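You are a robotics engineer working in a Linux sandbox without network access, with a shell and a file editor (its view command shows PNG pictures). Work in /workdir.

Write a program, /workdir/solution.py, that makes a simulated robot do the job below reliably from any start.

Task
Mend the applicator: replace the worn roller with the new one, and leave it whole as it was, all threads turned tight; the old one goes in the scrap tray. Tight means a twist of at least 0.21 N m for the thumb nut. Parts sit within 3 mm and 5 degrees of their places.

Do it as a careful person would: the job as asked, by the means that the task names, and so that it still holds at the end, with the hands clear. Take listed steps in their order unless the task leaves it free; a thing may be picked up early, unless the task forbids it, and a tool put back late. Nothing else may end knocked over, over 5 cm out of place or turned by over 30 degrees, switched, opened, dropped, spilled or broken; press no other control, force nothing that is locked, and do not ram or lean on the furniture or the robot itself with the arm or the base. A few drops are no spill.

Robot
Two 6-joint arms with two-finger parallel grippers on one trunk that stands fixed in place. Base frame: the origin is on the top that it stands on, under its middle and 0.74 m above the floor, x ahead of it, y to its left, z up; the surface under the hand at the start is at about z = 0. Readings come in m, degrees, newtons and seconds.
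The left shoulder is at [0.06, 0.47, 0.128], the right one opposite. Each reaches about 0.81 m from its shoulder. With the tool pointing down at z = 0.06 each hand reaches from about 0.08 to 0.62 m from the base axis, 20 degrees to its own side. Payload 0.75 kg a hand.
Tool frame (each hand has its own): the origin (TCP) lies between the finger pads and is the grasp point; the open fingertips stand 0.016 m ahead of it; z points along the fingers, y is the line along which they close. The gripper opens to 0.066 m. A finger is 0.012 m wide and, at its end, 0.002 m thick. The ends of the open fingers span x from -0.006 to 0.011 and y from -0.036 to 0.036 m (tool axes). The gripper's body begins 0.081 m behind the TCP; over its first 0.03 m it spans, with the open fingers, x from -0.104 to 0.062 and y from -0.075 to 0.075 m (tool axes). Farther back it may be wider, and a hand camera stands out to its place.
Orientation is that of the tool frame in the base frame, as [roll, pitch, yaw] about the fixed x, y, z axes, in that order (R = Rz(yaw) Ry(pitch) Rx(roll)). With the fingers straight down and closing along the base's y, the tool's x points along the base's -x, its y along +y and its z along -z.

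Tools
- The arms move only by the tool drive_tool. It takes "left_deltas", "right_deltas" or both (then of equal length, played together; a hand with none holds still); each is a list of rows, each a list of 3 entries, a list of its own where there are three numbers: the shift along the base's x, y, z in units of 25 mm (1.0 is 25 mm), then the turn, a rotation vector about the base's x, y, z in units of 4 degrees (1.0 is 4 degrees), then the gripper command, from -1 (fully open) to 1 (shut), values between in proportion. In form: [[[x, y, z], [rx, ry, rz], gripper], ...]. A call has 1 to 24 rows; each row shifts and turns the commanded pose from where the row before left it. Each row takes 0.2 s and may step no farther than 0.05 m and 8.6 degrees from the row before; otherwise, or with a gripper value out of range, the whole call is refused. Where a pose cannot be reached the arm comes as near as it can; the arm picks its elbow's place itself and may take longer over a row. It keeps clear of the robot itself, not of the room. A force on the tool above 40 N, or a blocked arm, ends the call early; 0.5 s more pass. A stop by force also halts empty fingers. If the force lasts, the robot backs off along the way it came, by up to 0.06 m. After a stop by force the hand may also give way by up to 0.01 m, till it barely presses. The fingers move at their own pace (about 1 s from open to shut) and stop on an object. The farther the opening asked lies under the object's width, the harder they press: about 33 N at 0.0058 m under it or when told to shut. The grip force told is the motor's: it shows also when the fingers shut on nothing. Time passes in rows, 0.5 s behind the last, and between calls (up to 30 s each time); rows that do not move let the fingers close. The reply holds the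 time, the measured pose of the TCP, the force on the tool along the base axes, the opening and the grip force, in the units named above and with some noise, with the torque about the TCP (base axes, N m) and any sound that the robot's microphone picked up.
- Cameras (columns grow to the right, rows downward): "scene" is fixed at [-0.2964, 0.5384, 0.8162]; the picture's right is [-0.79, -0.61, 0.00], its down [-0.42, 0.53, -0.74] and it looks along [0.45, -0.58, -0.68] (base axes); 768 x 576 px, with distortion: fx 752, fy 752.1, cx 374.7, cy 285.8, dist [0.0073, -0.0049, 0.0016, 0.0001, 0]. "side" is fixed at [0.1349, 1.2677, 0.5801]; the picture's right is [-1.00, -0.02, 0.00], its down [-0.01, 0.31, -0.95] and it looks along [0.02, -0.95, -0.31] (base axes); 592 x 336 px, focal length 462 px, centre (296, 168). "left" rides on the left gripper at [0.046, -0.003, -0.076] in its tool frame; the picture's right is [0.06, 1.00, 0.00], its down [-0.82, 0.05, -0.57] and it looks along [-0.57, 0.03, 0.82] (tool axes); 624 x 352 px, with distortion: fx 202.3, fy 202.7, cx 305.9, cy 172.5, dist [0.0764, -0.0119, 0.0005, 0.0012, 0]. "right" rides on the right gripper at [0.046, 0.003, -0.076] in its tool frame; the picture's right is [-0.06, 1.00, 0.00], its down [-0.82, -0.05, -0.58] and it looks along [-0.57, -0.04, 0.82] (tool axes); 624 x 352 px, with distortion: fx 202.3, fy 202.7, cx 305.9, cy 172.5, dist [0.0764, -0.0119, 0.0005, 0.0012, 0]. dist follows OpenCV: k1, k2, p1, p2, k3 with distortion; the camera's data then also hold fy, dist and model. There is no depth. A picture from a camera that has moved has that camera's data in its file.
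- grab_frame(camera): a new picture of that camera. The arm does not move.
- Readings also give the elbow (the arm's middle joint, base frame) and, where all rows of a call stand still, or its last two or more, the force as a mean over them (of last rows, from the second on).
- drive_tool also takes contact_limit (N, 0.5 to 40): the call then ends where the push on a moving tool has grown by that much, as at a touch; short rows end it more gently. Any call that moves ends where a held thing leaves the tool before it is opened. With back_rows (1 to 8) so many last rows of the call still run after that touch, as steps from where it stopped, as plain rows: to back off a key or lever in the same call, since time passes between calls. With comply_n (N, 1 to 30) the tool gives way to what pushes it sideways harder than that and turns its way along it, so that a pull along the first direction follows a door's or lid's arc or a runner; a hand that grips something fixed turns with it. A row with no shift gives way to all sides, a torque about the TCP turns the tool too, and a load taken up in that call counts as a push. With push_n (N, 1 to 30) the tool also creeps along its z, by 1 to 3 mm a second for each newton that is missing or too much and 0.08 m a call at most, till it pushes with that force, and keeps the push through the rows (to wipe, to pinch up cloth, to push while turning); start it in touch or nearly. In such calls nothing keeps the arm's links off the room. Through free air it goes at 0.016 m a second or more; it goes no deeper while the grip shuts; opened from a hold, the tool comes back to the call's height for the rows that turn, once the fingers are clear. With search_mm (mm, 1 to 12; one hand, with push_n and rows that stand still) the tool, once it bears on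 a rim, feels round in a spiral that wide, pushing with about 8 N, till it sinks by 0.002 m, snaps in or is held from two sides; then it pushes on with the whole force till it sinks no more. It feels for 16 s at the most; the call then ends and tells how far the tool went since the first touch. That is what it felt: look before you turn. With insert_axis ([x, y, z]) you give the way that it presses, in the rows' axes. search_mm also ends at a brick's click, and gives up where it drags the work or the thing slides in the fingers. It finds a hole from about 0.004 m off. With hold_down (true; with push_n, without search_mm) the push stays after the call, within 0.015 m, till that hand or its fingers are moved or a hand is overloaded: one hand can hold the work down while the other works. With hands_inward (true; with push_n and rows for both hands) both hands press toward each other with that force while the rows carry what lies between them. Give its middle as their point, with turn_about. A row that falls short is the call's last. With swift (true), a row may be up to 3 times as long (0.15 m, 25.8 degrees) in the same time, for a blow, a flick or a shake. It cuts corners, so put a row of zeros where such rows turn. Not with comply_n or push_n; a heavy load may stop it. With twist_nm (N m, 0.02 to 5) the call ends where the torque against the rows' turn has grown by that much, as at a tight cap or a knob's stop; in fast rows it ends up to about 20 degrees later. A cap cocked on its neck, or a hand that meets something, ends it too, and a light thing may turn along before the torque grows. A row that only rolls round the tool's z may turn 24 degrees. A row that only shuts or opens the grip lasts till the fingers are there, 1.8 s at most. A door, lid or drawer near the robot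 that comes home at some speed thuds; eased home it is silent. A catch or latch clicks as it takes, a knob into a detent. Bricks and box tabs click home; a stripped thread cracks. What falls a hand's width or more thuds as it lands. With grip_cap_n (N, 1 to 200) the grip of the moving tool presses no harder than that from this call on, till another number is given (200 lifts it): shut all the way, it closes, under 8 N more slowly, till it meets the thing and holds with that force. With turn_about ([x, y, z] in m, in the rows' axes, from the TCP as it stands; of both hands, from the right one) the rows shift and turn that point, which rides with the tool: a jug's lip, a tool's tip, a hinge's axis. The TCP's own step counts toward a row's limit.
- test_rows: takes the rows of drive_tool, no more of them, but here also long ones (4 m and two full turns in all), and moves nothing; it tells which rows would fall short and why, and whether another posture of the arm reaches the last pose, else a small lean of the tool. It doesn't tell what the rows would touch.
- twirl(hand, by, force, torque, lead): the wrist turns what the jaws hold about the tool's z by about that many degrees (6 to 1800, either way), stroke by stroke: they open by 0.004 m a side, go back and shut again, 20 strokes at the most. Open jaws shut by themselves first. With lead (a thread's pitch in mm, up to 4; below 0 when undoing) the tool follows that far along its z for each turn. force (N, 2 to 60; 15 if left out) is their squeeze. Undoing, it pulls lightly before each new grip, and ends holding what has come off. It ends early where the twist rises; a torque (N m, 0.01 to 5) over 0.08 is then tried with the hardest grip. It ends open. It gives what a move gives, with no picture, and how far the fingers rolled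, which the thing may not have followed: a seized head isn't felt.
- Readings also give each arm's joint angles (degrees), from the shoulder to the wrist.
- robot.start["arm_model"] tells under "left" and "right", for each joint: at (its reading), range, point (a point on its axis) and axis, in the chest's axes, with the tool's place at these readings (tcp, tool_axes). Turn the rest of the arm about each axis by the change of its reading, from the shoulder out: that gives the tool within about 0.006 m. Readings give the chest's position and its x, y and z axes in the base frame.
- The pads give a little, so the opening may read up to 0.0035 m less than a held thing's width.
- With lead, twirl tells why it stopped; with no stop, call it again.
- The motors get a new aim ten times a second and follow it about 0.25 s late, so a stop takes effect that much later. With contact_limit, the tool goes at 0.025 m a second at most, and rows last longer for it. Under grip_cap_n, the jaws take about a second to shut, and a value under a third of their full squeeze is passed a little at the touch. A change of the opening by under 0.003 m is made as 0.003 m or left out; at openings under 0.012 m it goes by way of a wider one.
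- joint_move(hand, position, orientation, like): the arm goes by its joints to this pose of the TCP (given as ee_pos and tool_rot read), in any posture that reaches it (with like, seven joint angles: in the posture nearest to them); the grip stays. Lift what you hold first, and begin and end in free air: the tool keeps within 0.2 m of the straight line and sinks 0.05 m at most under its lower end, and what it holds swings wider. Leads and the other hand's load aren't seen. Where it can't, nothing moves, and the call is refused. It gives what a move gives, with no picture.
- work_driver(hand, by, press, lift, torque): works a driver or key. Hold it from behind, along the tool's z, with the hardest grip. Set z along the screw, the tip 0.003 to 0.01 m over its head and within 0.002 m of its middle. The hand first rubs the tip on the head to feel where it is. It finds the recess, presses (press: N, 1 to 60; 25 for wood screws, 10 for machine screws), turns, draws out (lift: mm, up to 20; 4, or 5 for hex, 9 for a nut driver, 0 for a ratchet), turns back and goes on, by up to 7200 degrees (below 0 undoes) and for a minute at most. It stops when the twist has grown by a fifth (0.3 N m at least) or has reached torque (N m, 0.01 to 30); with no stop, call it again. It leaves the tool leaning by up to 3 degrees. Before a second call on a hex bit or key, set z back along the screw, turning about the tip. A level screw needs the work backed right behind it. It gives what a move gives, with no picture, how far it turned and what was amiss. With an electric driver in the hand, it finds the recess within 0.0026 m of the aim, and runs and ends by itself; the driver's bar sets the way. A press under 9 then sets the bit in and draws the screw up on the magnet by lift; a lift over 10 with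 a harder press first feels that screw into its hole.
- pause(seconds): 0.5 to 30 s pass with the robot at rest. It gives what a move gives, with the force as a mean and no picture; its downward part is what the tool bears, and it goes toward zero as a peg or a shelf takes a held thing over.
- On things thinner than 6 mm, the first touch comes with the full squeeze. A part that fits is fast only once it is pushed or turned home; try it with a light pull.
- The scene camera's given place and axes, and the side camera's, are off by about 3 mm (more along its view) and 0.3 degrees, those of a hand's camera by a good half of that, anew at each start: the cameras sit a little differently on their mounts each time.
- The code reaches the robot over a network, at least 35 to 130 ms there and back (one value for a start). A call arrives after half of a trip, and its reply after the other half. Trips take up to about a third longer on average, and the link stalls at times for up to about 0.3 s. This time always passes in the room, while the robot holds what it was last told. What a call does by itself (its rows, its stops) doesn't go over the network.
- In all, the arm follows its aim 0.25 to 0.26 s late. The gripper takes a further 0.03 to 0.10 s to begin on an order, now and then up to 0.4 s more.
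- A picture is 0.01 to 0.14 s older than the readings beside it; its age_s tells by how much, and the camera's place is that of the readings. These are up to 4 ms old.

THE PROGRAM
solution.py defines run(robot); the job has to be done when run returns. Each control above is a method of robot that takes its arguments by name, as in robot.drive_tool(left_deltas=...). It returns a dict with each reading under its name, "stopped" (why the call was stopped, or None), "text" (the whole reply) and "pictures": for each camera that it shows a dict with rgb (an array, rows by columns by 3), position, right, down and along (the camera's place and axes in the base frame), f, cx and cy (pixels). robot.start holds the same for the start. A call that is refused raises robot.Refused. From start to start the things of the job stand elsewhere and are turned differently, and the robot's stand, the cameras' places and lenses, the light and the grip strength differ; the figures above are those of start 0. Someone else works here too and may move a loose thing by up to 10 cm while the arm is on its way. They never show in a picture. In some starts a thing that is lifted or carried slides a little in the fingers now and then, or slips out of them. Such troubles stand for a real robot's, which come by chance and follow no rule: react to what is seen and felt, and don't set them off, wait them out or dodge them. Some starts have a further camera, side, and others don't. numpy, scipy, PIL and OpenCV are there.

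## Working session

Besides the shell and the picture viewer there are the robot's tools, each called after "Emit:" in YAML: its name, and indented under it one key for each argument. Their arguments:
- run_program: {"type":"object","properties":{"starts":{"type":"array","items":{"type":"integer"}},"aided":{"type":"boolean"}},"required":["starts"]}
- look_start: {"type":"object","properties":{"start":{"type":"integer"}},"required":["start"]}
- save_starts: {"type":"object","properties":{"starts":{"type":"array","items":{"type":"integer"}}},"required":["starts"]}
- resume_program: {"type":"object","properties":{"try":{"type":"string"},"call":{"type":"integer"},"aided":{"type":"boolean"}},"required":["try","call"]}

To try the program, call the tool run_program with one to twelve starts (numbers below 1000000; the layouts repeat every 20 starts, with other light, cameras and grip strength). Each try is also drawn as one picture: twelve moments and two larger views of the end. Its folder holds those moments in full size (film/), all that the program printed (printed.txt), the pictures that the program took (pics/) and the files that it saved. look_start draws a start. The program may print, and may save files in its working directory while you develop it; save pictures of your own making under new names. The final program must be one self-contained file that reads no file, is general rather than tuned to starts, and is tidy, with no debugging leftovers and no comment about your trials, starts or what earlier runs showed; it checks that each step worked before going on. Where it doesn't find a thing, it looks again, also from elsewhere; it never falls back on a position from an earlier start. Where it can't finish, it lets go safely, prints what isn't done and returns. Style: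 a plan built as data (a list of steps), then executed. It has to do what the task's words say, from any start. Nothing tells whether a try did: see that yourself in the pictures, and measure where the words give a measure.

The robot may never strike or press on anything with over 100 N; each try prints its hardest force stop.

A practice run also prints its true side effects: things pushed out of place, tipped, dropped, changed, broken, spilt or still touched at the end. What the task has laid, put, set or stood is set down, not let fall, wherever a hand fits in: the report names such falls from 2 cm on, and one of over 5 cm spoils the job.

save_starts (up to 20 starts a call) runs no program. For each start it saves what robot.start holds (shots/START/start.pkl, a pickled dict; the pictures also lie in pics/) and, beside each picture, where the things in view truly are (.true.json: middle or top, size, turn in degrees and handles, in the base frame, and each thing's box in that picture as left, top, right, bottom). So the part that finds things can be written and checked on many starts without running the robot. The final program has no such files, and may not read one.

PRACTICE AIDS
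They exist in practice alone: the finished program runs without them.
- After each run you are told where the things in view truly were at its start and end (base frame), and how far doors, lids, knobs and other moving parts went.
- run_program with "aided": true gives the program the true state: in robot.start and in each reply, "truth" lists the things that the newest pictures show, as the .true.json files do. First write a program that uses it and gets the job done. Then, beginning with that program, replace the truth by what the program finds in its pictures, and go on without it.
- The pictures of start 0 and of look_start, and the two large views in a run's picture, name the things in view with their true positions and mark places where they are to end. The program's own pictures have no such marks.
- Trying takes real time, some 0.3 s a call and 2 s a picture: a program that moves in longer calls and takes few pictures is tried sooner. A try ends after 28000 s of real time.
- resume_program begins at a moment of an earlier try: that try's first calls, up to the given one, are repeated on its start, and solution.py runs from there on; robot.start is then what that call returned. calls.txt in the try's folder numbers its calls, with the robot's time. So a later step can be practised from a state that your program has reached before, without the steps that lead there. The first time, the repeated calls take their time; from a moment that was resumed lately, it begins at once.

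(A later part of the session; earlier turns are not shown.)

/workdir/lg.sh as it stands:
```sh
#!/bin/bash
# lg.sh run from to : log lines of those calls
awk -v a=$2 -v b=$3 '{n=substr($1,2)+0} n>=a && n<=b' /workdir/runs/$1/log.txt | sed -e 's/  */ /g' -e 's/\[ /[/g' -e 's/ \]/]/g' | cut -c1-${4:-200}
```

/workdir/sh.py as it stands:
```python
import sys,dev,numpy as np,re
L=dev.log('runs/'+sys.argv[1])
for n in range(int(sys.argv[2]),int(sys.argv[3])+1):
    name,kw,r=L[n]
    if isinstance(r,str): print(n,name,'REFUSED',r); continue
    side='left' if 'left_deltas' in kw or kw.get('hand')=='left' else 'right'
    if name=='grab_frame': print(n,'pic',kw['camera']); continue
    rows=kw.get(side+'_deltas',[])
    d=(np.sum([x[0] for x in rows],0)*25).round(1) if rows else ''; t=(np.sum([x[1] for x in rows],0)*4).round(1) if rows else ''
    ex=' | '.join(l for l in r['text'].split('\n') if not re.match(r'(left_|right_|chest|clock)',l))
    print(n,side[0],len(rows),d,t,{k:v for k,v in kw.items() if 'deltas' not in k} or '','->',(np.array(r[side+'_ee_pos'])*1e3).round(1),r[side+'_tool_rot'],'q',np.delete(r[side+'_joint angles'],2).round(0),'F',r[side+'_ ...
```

```bash
cd /workdir && ./lg.sh 019_start109 505 530 200 | grep -v sight; python3 sh.py 019_start109 519 528 0 | cut -c1-200; echo; ./lg.sh 019_start109 600 720 190 | grep -v "sight\|align\|travel"; python3 sh.py 019_start109 616 621 0 | cut -c1-200
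```

```text
[505 700] creep True 3 miss [0.8 -1.1 -0.1 -0.2 -0.3 -0.8] r tool [318.4 -393.4 21.7] yaw 176 lean 0.3 q6 -164 lag [-0.1 -2. -3.3] w 0.0526 F [0.4 0. 2.6] T 0.06
[506 700] confirm second nut True 76 0.70 ag 0.84 at [318.9 -394.4 -0.4] d [-0.3 0.1 -1.4 0. -0. -0.] | true [317 -398 9] d [-2. -0.2 -0.4] tilt 0.0/0 yaw -11.0
[507 701] creep True 1 miss [0.2 -0.1 0.6 0.1 -0.3 -0.1] r tool [318.7 -394.2 19.5] yaw 175 lean 0.3 q6 -163 lag [-0.1 -1.8 -2.6] w 0.0526 F [0. -0.4 2.8] T -0.03
[508 702] take second nut foot [0.2 0. 19.8] axis [-0.3 -0.] r tool [318.9 -394. 19.4] yaw 175 lean 0.3 q6 -163 lag [-0.3 -2. -2.5] w 0.0296 F [0.7 -0.5 8.6] T -0.01
[511 705] creep True 3 miss [1.7 0.9 0.1 0.4 -1.1 0.1] r tool [317.6 -394.8 27.3] yaw 175 lean 1.4 q6 -163 lag [5.5 0.1 5.7] w 0.0296 F [-0.1 -0.2 -4.1] T -0.01
[512 710] travel miss [-1. -1. 0.6 1.1 -0.4 -3.1] r tool [185.3 -30.1 135.2] yaw -121 lean 1.4 q6 -168 lag [-1. -0.9 0.7] w 0.0296 F [-0.1 -1.6 1.4] T -0.02
[513 710] load True 61 0.94 ag 0.97 foot [0.1 0. 20.2] axis [-0.4 -0.] d [-0. 0. 0.4 -0. 0.1 -0.] | true [181 -35 122] d [1. 0.2 1.3] tilt 1.3/2 yaw 53.0
[515 712] creep True 2 miss [-0.7 0.6 0.3 0.9 -0. -0.9] r tool [185. -31.3 118.8] yaw -123 lean 1.3 q6 -166 lag [-2.2 0.1 4.6] w 0.0289 F [1.6 3.8 0.8] T 0.03
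[516 712] load True 62 0.94 ag 0.97 foot [-0. 0.1 20.4] axis [-0.6 -0.] d [-0.2 0. 0.2 0. 0.2 0.] | true [180 -36 107] d [1.3 0.5 1.] tilt 0.7/1 yaw 46.0
[522 718] align 6 miss [0.7 0.1 0.2 0.7 0. -0.9]
[523 718] load True 65 0.98 ag 0.97 foot [-0.1 0. 20.5] axis [-0.5 -0.] d [-0.1 -0. 0.1 0. -0.1 0.] | true [178 -35 108] d [1.5 0.3 0.1] tilt 0.7/1 yaw 46.0
[525 721] align 2 miss [-0.3 -0.1 -0.3 0.6 -0. -0.8]
[526 721] load True 64 0.97 ag 0.97 foot [-0.1 0. 20.5] axis [-0.5 0.] d [0. 0. -0. 0. -0. -0.] | true [179 -35 108] d [1.7 0.3 0.5] tilt 0.6/1 yaw 46.0
[528 723] !! stopped in row 1 (right hand): the held thing left the tool; the commanded pose is now the measured one []
[528 724] T: screw the second thumb nut on tight: the second nut slipped out of the fingers
[528 724] recover
519 r 1 [-0.1  0.6  0. ] [0. 0. 0.]  -> [169.7 -29.4 126.9] [-176.0, -0.3, 58.9] q [  74.   20.   83.    4.   76. -166.] F [0.2, -0.1, 0.1] w 0.0289 
520 r 1 [0.7 0.3 0. ] [0. 0. 0.]  -> [169.7 -29.4 126.9] [-176.0, -0.3, 58.9] q [  74.   20.   83.    4.   76. -166.] F [0.0, -2.0, -0.7] w 0.0289 
521 r 1 [0.7 0.3 0. ] [0. 0. 0.]  -> [169.7 -29.4 126.9] [-176.0, -0.3, 58.9] q [  74.   20.   83.    4.   76. -166.] F [-0.3, -2.0, -1.2] w 0.0289 
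522 r 1 [0.7 0.3 0. ] [0. 0. 0.]  -> [169.9 -29.1 127.2] [-176.0, -0.3, 58.9] q [  74.   20.   83.    4.   76. -166.] F [-1.4, -4.5, -1.5] w 0.0289 
523 pic right
524 r 1 [ 0.7 -0.   0. ] [0. 0. 0.]  -> [170.  -28.9 127.4] [-176.0, -0.4, 58.9] q [  74.   20.   83.    4.   76. -166.] F [-1.0, -5.4, -1.4] w 0.0289 
525 r 1 [ 0.7 -0.2  0. ] [0. 0. 0.]  -> [171.1 -29.1 127.5] [-176.0, -0.4, 58.8] q [  74.   20.   83.    4.   76. -166.] F [-0.9, -5.0, -1.5] w 0.0289 
526 pic right
527 r 1 [-0.2 -0.  -3.1] [ 0.2 -0.  -0.4]  -> [171.5 -28.3 127.5] [-175.9, -0.6, 58.8] q [  74.   20.   83.    4.   76. -166.] F [-0.8, -1.8, 0.4] w 0.0289 
528 r 1 [-0.6 -0.7 -3.1] [ 0.1 -0.  -0.4]  -> [172.7 -27.5 125.9] [-175.8, -0.9, 58.6] q [  74.   20.   83.    4.   75. -166.] F [0.7, 1.0, 2.2] w 0.0 

[603 812] turn nut z 93.6 r tool [184.5 -30.4 114.] yaw -90 lean 2.6 q6 161 lag [24. 2.9 11.5] w 0.0296 F [0.7 0.8 6.6] T 0.05 
[608 823] turn nut z 92.5 r tool [184.4 -31.1 118.7] yaw -93 lean 0.8 q6 164 lag [24.1 3.7 10.9] w 0.0277 F [-0.6 -1.7 4.6] T 0.05 
[613 834] turn nut z 91.3 r tool [184.6 -30.9 111.3] yaw -93 lean 0.8 q6 164 lag [24.8 4. 11.5] w 0.0277 F [0.1 -1.1 7.8] T 0.06 
[617 844] turn nut z 90.2 r tool [184.4 -30.9 111.2] yaw -94 lean 0.9 q6 165 lag [25.1 4.1 10.1] w 0.0277 F [-0.8 -3.2 8.7] T 0.07 
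[620 848] !! stopped in row 1 (right hand): the force on the tool passed its limit at 47 N (the readings are from after the stop); the commanded pose is now the measured one []
[620 849] T: screw the second thumb nut on tight: the right hand was stopped in row 1 (right hand): the force on the tool passed its limit at 47 N (the readings are from after the stop); the
[620 849] recover
[625 853] creep True 5 miss [-0.7 -1.3 -4. 0. 0.2 -0.] r tool [146.4 -34.2 140.3] yaw -127 lean 4.9 q6 -159 lag [-1. -0.4 7.2] w 0.0437 F [1.3 7.1 1.1] T -0.01
[629 855] confirm second nut True 77 0.87 ag 0.96 at [184.7 -30.9 92.5] d [0.4 0.3 2.3 0. 0. -0.] | true [180 -35 100] d [0.8 0.3 1.5] tilt 0.0/0 yaw 121.0
[633 860] creep True 4 miss [-0.3 0. -1. -0. 0.1 -0.2] r tool [184.6 -31.2 114.] yaw -123 lean 0.1 q6 -165 lag [-2.2 0.4 -5.3] w 0.0526 F [0.9 1.3 2.3] T 0.03
[636 867] turn nut z 91.4 r tool [183.8 -30.5 111.1] yaw -94 lean 0.5 q6 164 lag [-2.5 0.1 -3.9] w 0.0277 F [1.2 2. 9.4] T 0.04 
[642 877] turn nut z 90.2 r tool [184.3 -29.3 113.4] yaw -94 lean 1.4 q6 164 lag [0.5 -0.3 5.4] w 0.0281 F [1.6 5.9 0.7] T 0.04 
[647 888] turn nut z 89.4 r tool [183.1 -30.4 110.8] yaw -14 lean 2.4 q6 84 lag [0. 0. 0.] w 0.0296 F [-1. -2.7 0.2] T -0.14 STOP
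[656 896] nip False [-0.14, 0.2, 0.16, 0.26, 0.21, 0.28, 0.22, 0.17, 0.19, 0.36] r tool [185. -31.2 110.7] yaw -37 lean 2.6 q6 108 lag [-1.8 1.1 0.2] w 0.0277 F [0.4 -3.9 2.6] T 0.36
[663 905] turn nut z 89.3 r tool [183.2 -32.3 113.] yaw -130 lean 2.1 q6 -158 lag [0. 0. 0.] w 0.0277 F [-0.3 -1.9 -0.3] T -0.33 STOP
[666 908] nip True [-0.33, 0.13, 0.39, 0.46] r tool [183. -32.2 113.1] yaw -134 lean 2.2 q6 -154 lag [0.3 -0.1 -0.1] w 0.0277 F [1.2 2.8 1.4] T 0.46
[670 908] confirm second nut True 84 0.92 ag 0.95 at [184.8 -30.7 90.] d [0. 0.2 0.7 0. -0. -0.] | true [180 -35 97] d [0.8 0.5 2.] tilt 0.0/0 yaw -67.0
[670 908] T: screw the second thumb nut on tight: the second nut is stiff before it reaches the plate
[670 908] recover
[673 914] creep True 3 miss [-0.2 -0.8 0.7 -0. 0. 0.1] r tool [182.4 -31.4 162.7] yaw -131 lean 3.4 q6 -157 lag [-1.6 -1. 10.3] w 0.0526 F [0.5 1.6 -3.5] T 0.0
[677 915] confirm second nut True 84 0.92 ag 0.95 at [184.6 -30.8 90.2] d [-0.2 -0.1 0.1 -0. -0. 0.] | true [180 -35 97] d [0.7 0.4 2.2] tilt 0.0/0 yaw -67.0
[683 923] creep True 6 miss [-0.5 0.1 -0.9 -0.3 0.2 -0.1] r tool [184.8 -31.3 111.6] yaw -124 lean 0.4 q6 -165 lag [-0.5 -1.5 -1.9] w 0.0526 F [0.5 3.9 0.9] T 0.03
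[686 926] turn nut z 90.2 r tool [184.6 -30.8 111.5] yaw -136 lean 0.6 q6 -153 lag [0. 0. 0.] w 0.0277 F [-0.8 -1.9 -1.9] T -0.39 STOP
[689 929] nip True [-0.39, 0.03, 0.48, 0.55] r tool [184.7 -30.8 111.4] yaw -138 lean 0.7 q6 -150 lag [0. 0. 0.1] w 0.0277 F [-0.3 -1.9 -1.4] T 0.55
[693 929] confirm second nut True 84 0.91 ag 0.95 at [184.8 -30.7 90.2] d [0.2 0.1 0. 0. -0. -0.] | true [180 -35 97] d [0.9 0.5 2.2] tilt 0.0/0 yaw -70.0
[693 929] T: screw the second thumb nut on tight: the second nut is stiff before it reaches the plate
[693 929] recover
[696 936] creep True 3 miss [-0.3 -0.2 0.5 -0.1 -0.1 0.1] r tool [184.3 -30.4 159.7] yaw -136 lean 0.4 q6 -153 lag [-1.1 -1.6 10.8] w 0.0534 F [-0.9 0.3 -2.5] T 0.01
[700 937] confirm second nut True 77 0.91 ag 0.95 at [184.4 -30.9 90.1] d [-0.4 -0.2 -0.1 0. -0. 0.] | true [180 -35 97] d [0.5 0.3 2.1] tilt 0.0/0 yaw -70.0
[705 943] creep True 5 miss [-0.2 -0.2 0.3 -0.2 0.1 0.1] r tool [184.5 -31. 110.2] yaw -124 lean 0.2 q6 -165 lag [-0.5 -0.8 -5.7] w 0.0534 F [0.6 1.3 2.6] T 0.01
[708 946] turn nut z 90.0 r tool [186.2 -29.6 109.8] yaw -138 lean 0.8 q6 -151 lag [0. 0. 0.] w 0.0277 F [-0.8 2.9 0.5] T -0.49 STOP
[712 950] nip True [-0.49, -0.09, 0.31, 0.44, 0.5] r tool [185.9 -29.6 109.8] yaw -142 lean 1.0 q6 -146 lag [0.4 0. 0.1] w 0.0277 F [-0.2 -2.6 -1.8] T 0.5
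[716 950] confirm second nut True 81 0.87 ag 0.96 at [184.5 -30.7 89.6] d [0.1 0.1 -0.4 0. -0. 0.] | true [180 -35 97] d [0.6 0.5 1.6] tilt 0.0/0 yaw -73.0
[716 950] === 10 take the hands clear and check the result (cpu 100)
[719 961] confirm scrap tray True 207 0.85 ag 0.87 at [187.6 189.9 0.5] d [1.7 0.3 0.2 0. 0. 0.2] | true [182 184 18] d [1.7 2.1 -0.] tilt 0.1/0 yaw -78.08/12.0
[719 961] confirm worn roller True 98 0.97 ag 0.82 at [188.7 192.2 2.6] d [0.6 2.5 0.6 -0. -0. -0.] | true [183 185 32] d [1.7 3.4 -1.4] tilt 0.0/0 yaw -24.0
[719 961] DONE cpu 102
616 r 1 [0. 0. 0.] [0. 0. 0.]  -> [172.6 -29.1 121.6] [-173.9, -2.2, 56.9] q [  73.   18.   86.    5.   72. -165.] F [-0.9, -4.0, 0.4] w 0.0281 
617 r 14 [ 0.   0.  -2.6] [  -5.3   34.2 -328.2] {'twist_nm': 0.12} -> [171.7 -29.4 119.5] [-176.7, -2.5, 88.1] q [ 74.  20.  84.   4.  74. 165.] F [-0.8, -3.2, 8.7] w 0.0277 
618 r 1 [0. 0. 0.] [0. 0. 0.]  -> [171.3 -26.4 119.7] [-176.4, -3.4, 87.3] q [ 74.  20.  84.   4.  74. 165.] F [0.1, 1.5, 2.5] w 0.0456 
619 r 14 [ 0.   0.  -0.5] [  5.3 -34.2 328.6]  -> [130.7 -33.1 114.4] [-173.1, 2.0, 55.1] q [  78.   18.   88.    7.   74. -160.] F [-17.4, -26.6, 2.1] w 0.0437 
620 r 1 [31.4  3.2  4.5] [0. 0. 0.]  -> [130.4 -32.7 114.5] [-173.1, 3.3, 55.0] q [  77.   19.   86.    8.   75. -160.] F [0.8, 3.6, 5.6] w 0.0437 
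621 r 1 [ 0.4 -0.3 12. ] [0. 0. 0.]  -> [130.2 -35.9 115.9] [-173.6, 4.1, 55.3] q [  77.   19.   86.    8.   76. -160.] F [-0.5, 0.0, -3.4] w 0.0437 
```

```bash
cd /workdir && python3 sh.py 019_start109 586 620 300 | cut -c1-330 | sed 's/right joints allow.*//'; grep -a "^61[6-9] \|^620 " runs/019_start109/calls.txt
```

```text
586 r 1 [-0.8 -0.3 -2.2] [-0.3  0.4  0.2]  -> [170.6 -30.2 127.5] [-175.7, -1.9, 57.5] q [  74.   18.   85.    4.   74. -164.] F [10.5, 15.2, -0.4] w 0.0296 
587 r 1 [-0.6 -0.3 -2.1] [-0.3  0.2  0.3]  -> [170.6 -30.2 127.5] [-175.6, -1.9, 57.9] q [  74.   18.   85.    4.   74. -165.] F [11.6, 16.0, 2.4] w 0.0296 
588 r 1 [-0.6 -0.3 -2.1] [-0.3  0.2  0.1]  -> [170.6 -30.2 127.2] [-175.6, -1.9, 57.9] q [  74.   18.   85.    4.   74. -165.] F [10.0, 13.4, 0.6] w 0.0296 
589 r 1 [-0.6 -0.3 -1.8] [-0.3  0.2  0.1]  -> [170.7 -30.3 126.3] [-175.7, -1.7, 57.9] q [  74.   18.   85.    4.   74. -165.] F [11.3, 14.3, 2.3] w 0.0296 
590 r 6 [0. 0. 0.] [0. 0. 0.] {'push_n': 4} -> [170.6 -30.2 126.1] [-175.7, -1.7, 58.0] q [  74.   18.   85.    4.   74. -165.] F [10.7, 10.8, 6.9] w 0.0296 
591 r 14 [0. 0. 0.] [ -15.8   21.4 -328.9] {'push_n': 4} -> [170.5 -33.1 122.2] [-178.7, -2.2, 88.8] q [ 75.  19.  85.   2.  74. 166.] F [9.3, 4.1, 8.7] w 0.0277 
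592 r 2 [0. 0. 6.] [0. 0. 0.]  -> [170.6 -33.2 122.3] [-178.5, -2.0, 88.5] q [ 75.  19.  85.   2.  75. 166.] F [10.2, 8.9, -1.9] w 0.0277 
593 r 2 [0. 0. 4.] [0. 0. 0.]  -> [170.7 -33.2 122.4] [-178.3, -1.6, 88.3] q [ 75.  19.  84.   2.  75. 166.] F [10.5, 10.7, -6.2] w 0.0277 
594 r 2 [0. 0. 4.] [0. 0. 0.]  -> [170.7 -33.2 122.4] [-178.2, -1.4, 88.3] q [ 75.  19.  84.   2.  76. 166.] F [11.5, 12.8, -11.8] w 0.0277 
595 r 1 [  0.   0. -14.] [0. 0. 0.]  -> [170.5 -33.1 122.3] [-178.2, -1.8, 88.3] q [ 75.  19.  84.   2.  75. 166.] F [10.8, 11.7, 12.7] w 0.0277 
596 r 1 [0. 0. 0.] [0. 0. 0.]  -> [162.1 -35.4 118.2] [-177.4, -1.0, 88.7] q [ 76.  19.  85.   3.  75. 166.] F [5.5, 1.8, 2.9] w 0.0452 
597 r 1 [0. 0. 0.] [1.9 0.5 0. ]  -> [161.2 -36.3 112.4] [-176.9, -1.3, 88.4] q [ 75.  19.  86.   4.  74. 166.] F [5.6, 5.3, 7.0] w 0.0452 
598 r 14 [ 0.   0.  10.9] [ 10.  -23.9 329.9]  -> [148.7 -40.  121.9] [-174.6, 0.2, 59.4] q [  76.   17.   88.    5.   74. -165.] F [-0.6, -9.3, 1.6] w 0.0449 
599 r 1 [17.1  8.6  0. ] [0. 0. 0.]  -> [163.5 -28.6 120.9] [-174.6, -0.4, 60.8] q [  75.   19.   84.    5.   74. -168.] F [-1.3, -5.8, -1.4] w 0.0445 
600 r 1 [ 5.5 -0.5  2.3] [0. 0. 0.]  -> [167.1 -28.  124. ] [-174.5, -0.4, 61.0] q [  74.   20.   84.    5.   75. -168.] F [-1.8, -6.0, -1.9] w 0.0445 
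601 r 1 [ 2.7 -1.   0. ] [0. 0. 0.]  -> [169.5 -28.6 124.1] [-174.5, -0.5, 61.0] q [  74.   20.   84.    6.   75. -169.] F [-2.0, -5.1, -1.3] w 0.0445 
602 r 1 [0. 0. 0.] [0. 0. 0.]  -> [171.8 -29.2 123.9] [-174.4, -0.5, 60.7] q [  73.   20.   84.    6.   75. -169.] F [-0.8, -2.8, 0.4] w 0.0296 
603 r 14 [ 0.   0.  -1.8] [ -10.    23.9 -329. ] {'twist_nm': 0.12} -> [171.8 -29.  122.2] [-175.9, -1.3, 91.5] q [ 74.  21.  82.   4.  77. 161.] F [0.7, 0.8, 6.6] w 0.0296 
604 r 1 [0. 0. 0.] [0. 0. 0.]  -> [171.7 -28.5 122.2] [-175.9, -1.4, 91.1] q [ 74.  21.  82.   4.  77. 162.] F [0.1, -0.6, 0.4] w 0.0445 
605 r 1 [0. 0. 0.] [ 1.8 -0.8  0. ]  -> [171.9 -27.8 115.5] [-176.2, -2.5, 90.9] q [ 74.  20.  84.   4.  74. 162.] F [2.7, 7.4, 0.5] w 0.0445 
606 r 14 [0. 0. 7.] [  5.3 -33.8 324.9]  -> [169.6 -29.9 129.8] [-174.0, -2.2, 57.6] q [  74.   18.   85.    5.   73. -165.] F [-1.1, -4.8, -0.4] w 0.0445 
607 r 1 [0. 0. 0.] [0. 0. 0.]  -> [171.6 -30.4 129.8] [-174.2, -2.2, 57.7] q [  74.   18.   85.    5.   73. -166.] F [-1.2, -5.7, 0.8] w 0.0281 
608 r 14 [ 0.   0.  -2.6] [  -5.3   34.2 -328.2] {'twist_nm': 0.12} -> [171.7 -29.8 127.1] [-176.7, -2.7, 88.6] q [ 74.  19.  83.   4.  76. 164.] F [-0.6, -1.7, 4.6] w 0.0277 
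609 r 1 [0. 0. 0.] [0. 0. 0.]  -> [171.  -27.  127.1] [-176.4, -3.4, 87.8] q [ 74.  19.  84.   4.  75. 165.] F [0.8, 1.5, 1.6] w 0.0456 
610 r 14 [ 0.   0.  -5.6] [  5.3 -34.2 328.3]  -> [169.3 -30.1 121.7] [-174.0, -2.4, 57.6] q [  74.   18.   87.    5.   72. -165.] F [-1.4, -6.0, 0.0] w 0.0456 
611 r 1 [1.  0.8 0. ] [0. 0. 0.]  -> [169.8 -28.7 121.7] [-174.1, -2.3, 57.8] q [  74.   18.   86.    5.   72. -166.] F [-2.6, -5.7, -1.2] w 0.0456 
612 r 1 [0. 0. 0.] [0. 0. 0.]  -> [171.6 -30.  121.2] [-174.0, -2.0, 57.6] q [  74.   18.   86.    5.   72. -166.] F [-0.9, -6.7, 1.8] w 0.0293 
613 r 14 [ 0.   0.  -1.2] [  -5.3   34.2 -328.2] {'twist_nm': 0.12} -> [172.  -29.3 119.7] [-176.5, -2.7, 88.6] q [ 74.  20.  84.   4.  74. 164.] F [0.1, -1.1, 7.8] w 0.0277 
614 r 1 [0. 0. 0.] [0. 0. 0.]  -> [171.  -27.  119.3] [-176.2, -3.5, 88.2] q [ 74.  20.  84.   5.  74. 164.] F [-0.2, 3.2, 1.5] w 0.0449 
615 r 14 [0.  0.  1.1] [  5.3 -34.1 327.5]  -> [171.5 -28.9 121.3] [-174.0, -2.2, 56.9] q [  74.   18.   86.    5.   72. -165.] F [-1.9, -5.6, -1.5] w 0.0449 
616 r 1 [0. 0. 0.] [0. 0. 0.]  -> [172.6 -29.1 121.6] [-173.9, -2.2, 56.9] q [  73.   18.   86.    5.   72. -165.] F [-0.9, -4.0, 0.4] w 0.0281 
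617 r 14 [ 0.   0.  -2.6] [  -5.3   34.2 -328.2] {'twist_nm': 0.12} -> [171.7 -29.4 119.5] [-176.7, -2.5, 88.1] q [ 74.  20.  84.   4.  74. 165.] F [-0.8, -3.2, 8.7] w 0.0277 
618 r 1 [0. 0. 0.] [0. 0. 0.]  -> [171.3 -26.4 119.7] [-176.4, -3.4, 87.3] q [ 74.  20.  84.   4.  74. 165.] F [0.1, 1.5, 2.5] w 0.0456 
619 r 14 [ 0.   0.  -0.5] [  5.3 -34.2 328.6]  -> [130.7 -33.1 114.4] [-173.1, 2.0, 55.1] q [  78.   18.   88.    7.   74. -160.] F [-17.4, -26.6, 2.1] w 0.0437 
620 r 1 [31.4  3.2  4.5] [0. 0. 0.]  -> [130.4 -32.7 114.5] [-173.1, 3.3, 55.0] q [  77.   19.   86.    8.   75. -160.] F [0.8, 3.6, 5.6] w 0.0437 
616 839.5 s drive_tool
617 843.8 s drive_tool
618 844.8 s drive_tool
619 848.2 s drive_tool
620 849.2 s drive_tool
```

```bash
cd /workdir && ./lg.sh 019_start109 555 590 200 | grep -v "sight"; python3 sh.py 019_start109 566 586 0 | cut -c1-200; cat > an6.py <<'EOF'
import sys,glob,dev,numpy as np
for f in ['runs/019_start110','runs/019_start106','runs/013_start9']:
    L=dev.log(f); k=0
    for n,(name,kw,r) in L.items():
        if name!='drive_tool' or isinstance(r,str) or len(kw)>1 or r['stopped']: continue
        side=list(kw)[0].split('_')[0]; rows=kw[side+'_deltas']; F=np.array(r[side+'_force']); z=r[side+'_ee_pos'][2]; d=np.sum([x[0] for x in rows],0)*25
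        if (r[side+'_width']>.05 and abs(d[2])>4 or z>.15) and np.hypot(*F[:2])>6.5: print(f[-3:],n,side[0],len(rows),d.round(),(np.array(r[side+'_ee_pos'])*1e3).round(),F,r[side+'_width'])
EOF
python3 an6.py
```

```text
[560 767] align 6 miss [-0.8 0.1 1. -0.8 0.6 0.4]
[561 767] load True 65 0.97 ag 0.97 foot [1. 0.1 21.] axis [-1.1 -0.] d [0.9 -0. 0.9 0. 0.1 0.] | true [180 -35 105] d [1.7 0.2 0.9] tilt 1.1/0 yaw -164.0
[567 773] align 6 miss [-1.4 -0.2 0.6 -0.6 0.8 1.1]
[568 773] load True 65 0.98 ag 0.97 foot [0.7 0. 21.5] axis [-0.7 0.] d [-0.3 -0.1 0.4 0. -0.4 0.] | true [180 -35 106] d [1.3 -0.3 1.1] tilt 0.6/0 yaw -164.0
[574 779] align 6 miss [-1. -0.3 0.5 -0.4 0.8 1.4]
[575 779] load True 63 0.95 ag 0.97 foot [0.9 -0.1 21.2] axis [-0.8 0.] d [0.2 -0.1 -0.3 0. 0.1 0.] | true [180 -35 106] d [1.2 0. 1.5] tilt 1.0/0 yaw -165.0
[581 784] align 6 miss [-1.1 -0.4 0.5 -0.8 1.1 1.9]
[582 784] load True 64 0.97 ag 0.97 foot [0.8 -0.1 21.4] axis [-0.9 0.] d [-0.1 -0. 0.2 0. 0.1 0.] | true [180 -35 106] d [1.2 -0.1 1.3] tilt 1.4/1 yaw -165.0
[589 791] creep False 7 miss [-0.8 -0.1 -1.1 -0.9 0.5 0.1] r tool [184.7 -32.1 118.5] yaw -124 lean 0.2 q6 -165 lag [-25.8 -5.7 -11.1] w 0.0296 F [11.3 14.3 2.3] T 0.0
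566 r 1 [-1.2 -0.1  0. ] [0. 0. 0.]  -> [171.  -30.3 126.9] [-176.0, -1.2, 57.1] q [  74.   19.   84.    4.   75. -164.] F [5.4, 4.5, -2.7] w 0.0296 
567 r 1 [-1.2 -0.2  0. ] [0. 0. 0.]  -> [170.9 -30.3 127. ] [-176.0, -1.2, 56.9] q [  74.   19.   84.    4.   75. -164.] F [4.5, 8.5, -1.1] w 0.0296 
568 pic right
569 r 1 [-0.8 -0.1  0. ] [0. 0. 0.]  -> [170.9 -30.3 127.1] [-176.1, -1.3, 57.0] q [  74.   19.   84.    4.   75. -164.] F [4.3, 6.9, -0.3] w 0.0296 
570 r 1 [-0.9 -0.1  0. ] [0. 0. 0.]  -> [170.9 -30.3 127.2] [-176.1, -1.3, 56.8] q [  74.   19.   84.    4.   75. -163.] F [6.1, 9.8, -1.6] w 0.0296 
571 r 1 [-0.9 -0.1  0. ] [0. 0. 0.]  -> [170.8 -30.1 127.5] [-176.1, -1.3, 56.7] q [  74.   19.   84.    3.   75. -163.] F [5.9, 8.7, -1.5] w 0.0296 
572 r 1 [-0.8 -0.2  0. ] [0. 0. 0.]  -> [170.7 -30.1 127.6] [-176.2, -1.3, 56.6] q [  74.   19.   84.    3.   75. -163.] F [6.6, 10.1, -0.1] w 0.0296 
573 r 1 [-0.8 -0.2  0. ] [0. 0. 0.]  -> [170.7 -30.1 127.5] [-176.2, -1.3, 56.5] q [  74.   19.   84.    3.   75. -163.] F [7.9, 14.1, 1.6] w 0.0296 
574 r 1 [-0.8 -0.2  0. ] [0. 0. 0.]  -> [170.7 -30.1 127.4] [-176.2, -1.4, 56.6] q [  74.   19.   84.    3.   75. -163.] F [7.7, 12.8, 0.8] w 0.0296 
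575 pic right
576 r 1 [-0.8 -0.3  0. ] [0. 0. 0.]  -> [170.7 -30.1 127.4] [-176.2, -1.5, 56.4] q [  74.   19.   84.    3.   74. -163.] F [8.1, 15.4, 0.7] w 0.0296 
577 r 1 [-0.8 -0.3  0. ] [0. 0. 0.]  -> [170.7 -30.2 127.4] [-176.1, -1.6, 56.4] q [  74.   18.   84.    3.   74. -163.] F [9.3, 15.9, 2.3] w 0.0296 
578 r 1 [-0.8 -0.3  0. ] [0. 0. 0.]  -> [170.7 -30.2 127.3] [-176.2, -1.7, 56.3] q [  74.   18.   85.    3.   74. -163.] F [8.5, 14.6, -0.7] w 0.0296 
579 r 1 [-0.9 -0.3  0. ] [0. 0. 0.]  -> [170.6 -30.2 127.4] [-176.2, -1.8, 56.3] q [  74.   18.   85.    3.   74. -163.] F [10.0, 17.2, 0.5] w 0.0296 
580 r 1 [-0.8 -0.3  0. ] [0. 0. 0.]  -> [170.6 -30.2 127.4] [-176.2, -1.8, 56.2] q [  74.   18.   85.    3.   74. -163.] F [9.3, 16.0, -0.6] w 0.0296 
581 r 1 [-0.8 -0.3  0. ] [0. 0. 0.]  -> [170.6 -30.2 127.4] [-176.2, -1.8, 56.1] q [  75.   18.   85.    3.   74. -162.] F [10.0, 18.1, 0.3] w 0.0296 
582 pic right
583 r 1 [-0.9 -0.2 -2.1] [-0.3  0.3  1. ]  -> [170.5 -30.2 127.4] [-176.2, -2.0, 57.1] q [  75.   18.   85.    3.   74. -163.] F [10.9, 17.4, -0.5] w 0.0296 
584 r 1 [-0.8 -0.3 -2.1] [-0.3  0.4  0.5]  -> [170.5 -30.3 127.4] [-176.2, -2.1, 57.7] q [  75.   18.   85.    3.   74. -164.] F [10.3, 15.5, -1.1] w 0.0296 
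585 r 1 [-0.8 -0.2 -2.1] [-0.3  0.4  0.1]  -> [170.5 -30.2 127.5] [-176.2, -2.1, 57.6] q [  75.   18.   85.    3.   74. -164.] F [10.7, 13.0, -1.1] w 0.0296 
586 r 1 [-0.8 -0.3 -2.2] [-0.3  0.4  0.2]  -> [170.6 -30.2 127.5] [-175.7, -1.9, 57.5] q [  74.   18.   85.    4.   74. -164.] F [10.5, 15.2, -0.4] w 0.0296 
110 191 r 3 [ 2. -1. 52.] [210.  81.  83.] [ -3.3 -10.5  -2. ] 0.0641
110 227 r 1 [ 2.  0. -9.] [132. 106.  77.] [ -0.9 -12.2  -1.6] 0.0641
110 228 r 1 [  1.   0. -12.] [132. 105.  58.] [1.5 9.8 0.6] 0.0641
110 229 r 1 [  0.   0. -12.] [133. 104.  39.] [ 2.2 15.   0. ] 0.0641
110 234 r 1 [-0. -1. -7.] [132. 104.  40.] [ 1.7 13.1  0.5] 0.0641
106 205 r 3 [-2. -2. 48.] [198.  83.  91.] [ -3.1 -13.1  -2.5] 0.0641
rt9 212 r 19 [   3.  426. -143.] [253.  66. 102.] [ -3.7 -10.3  -2.1] 0.064
rt9 214 r 1 [  7.  -5. -17.] [258.  61.  73.] [ 4.5 11.8 -0.4] 0.064
rt9 215 r 1 [  1.   2. -12.] [258.  62.  59.] [ 4.  12.   0.2] 0.064
rt9 216 r 1 [ 1.  1. -7.] [259.  64.  52.] [ 5.3 11.8 -0.3] 0.064
```

```bash
cd /workdir && ls && wc -l src/* && cat ed.py && cat build.py
```

```text
__pycache__
an1.py
an2.py
an3.py
an4.py
an5.py
an6.py
build.py
cv.py
dev.py
dev0.py
drop.py
ed.py
exp1.py
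exp2.py
exp3.py
exp4.py
exp5.py
exp6.py
fake.py
fdrop.py
fing.py
fing2.py
geo.pkl
geo0.py
geofit.py
harness.py
hb.py
hb.sh
hv.py
kin0.py
lg.sh
lib.py
lib_v0.py
lib_v1.py
lib_v2.py
mont.py
mount.pkl
pics
rp.py
runs
sh.py
shots
sol_018.py
sol_dev.py
solution.py
src
src_v0
src_v1
src_v2
src_v3
src_v4
src_v5
start0
t1.py
t10.py
t11.py
t12.py
t13.py
t14.py
t15.py
t16.py
t17.py
t18.py
t2.py
t3.py
t4.py
t5.py
t6.py
t7.py
t8.py
t9.py
tints.py
tr.py
v5.pkl
view
why.py
    16 src/a_head.py
   161 src/b2_model.py
   247 src/b_geom.py
   272 src/c_view.py
   383 src/d_hand.py
   320 src/e_bench.py
   341 src/f_moves.py
   284 src/g_job.py
     1 src/order.txt
  2025 total
def sub(path, old, new, n=1):
    path='/workdir/src/'+path+'.py'; s=open(path).read()
    assert s.count(old)==n, (path, old, s.count(old))
    open(path,'w').write(s.replace(old,new))
def cut(path, start, end, new):
    path='/workdir/src/'+path+'.py'; s=open(path).read()
    assert s.count(start)==1, (start, s.count(start))
    a=s.index(start); b=s.index(end,a+1) if end else len(s)
    open(path,'w').write(s[:a]+new+s[b:])
import glob,sys
def build(out='/workdir/lib.py'):
    open(out,'w').write(''.join(open(f).read() for f in ORDER()).rstrip('\n')+'\n')
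def ORDER():
    return ['/workdir/src/'+n+'.py' for n in open('/workdir/src/order.txt').read().split()]
if __name__=='__main__': build(*sys.argv[1:])
```

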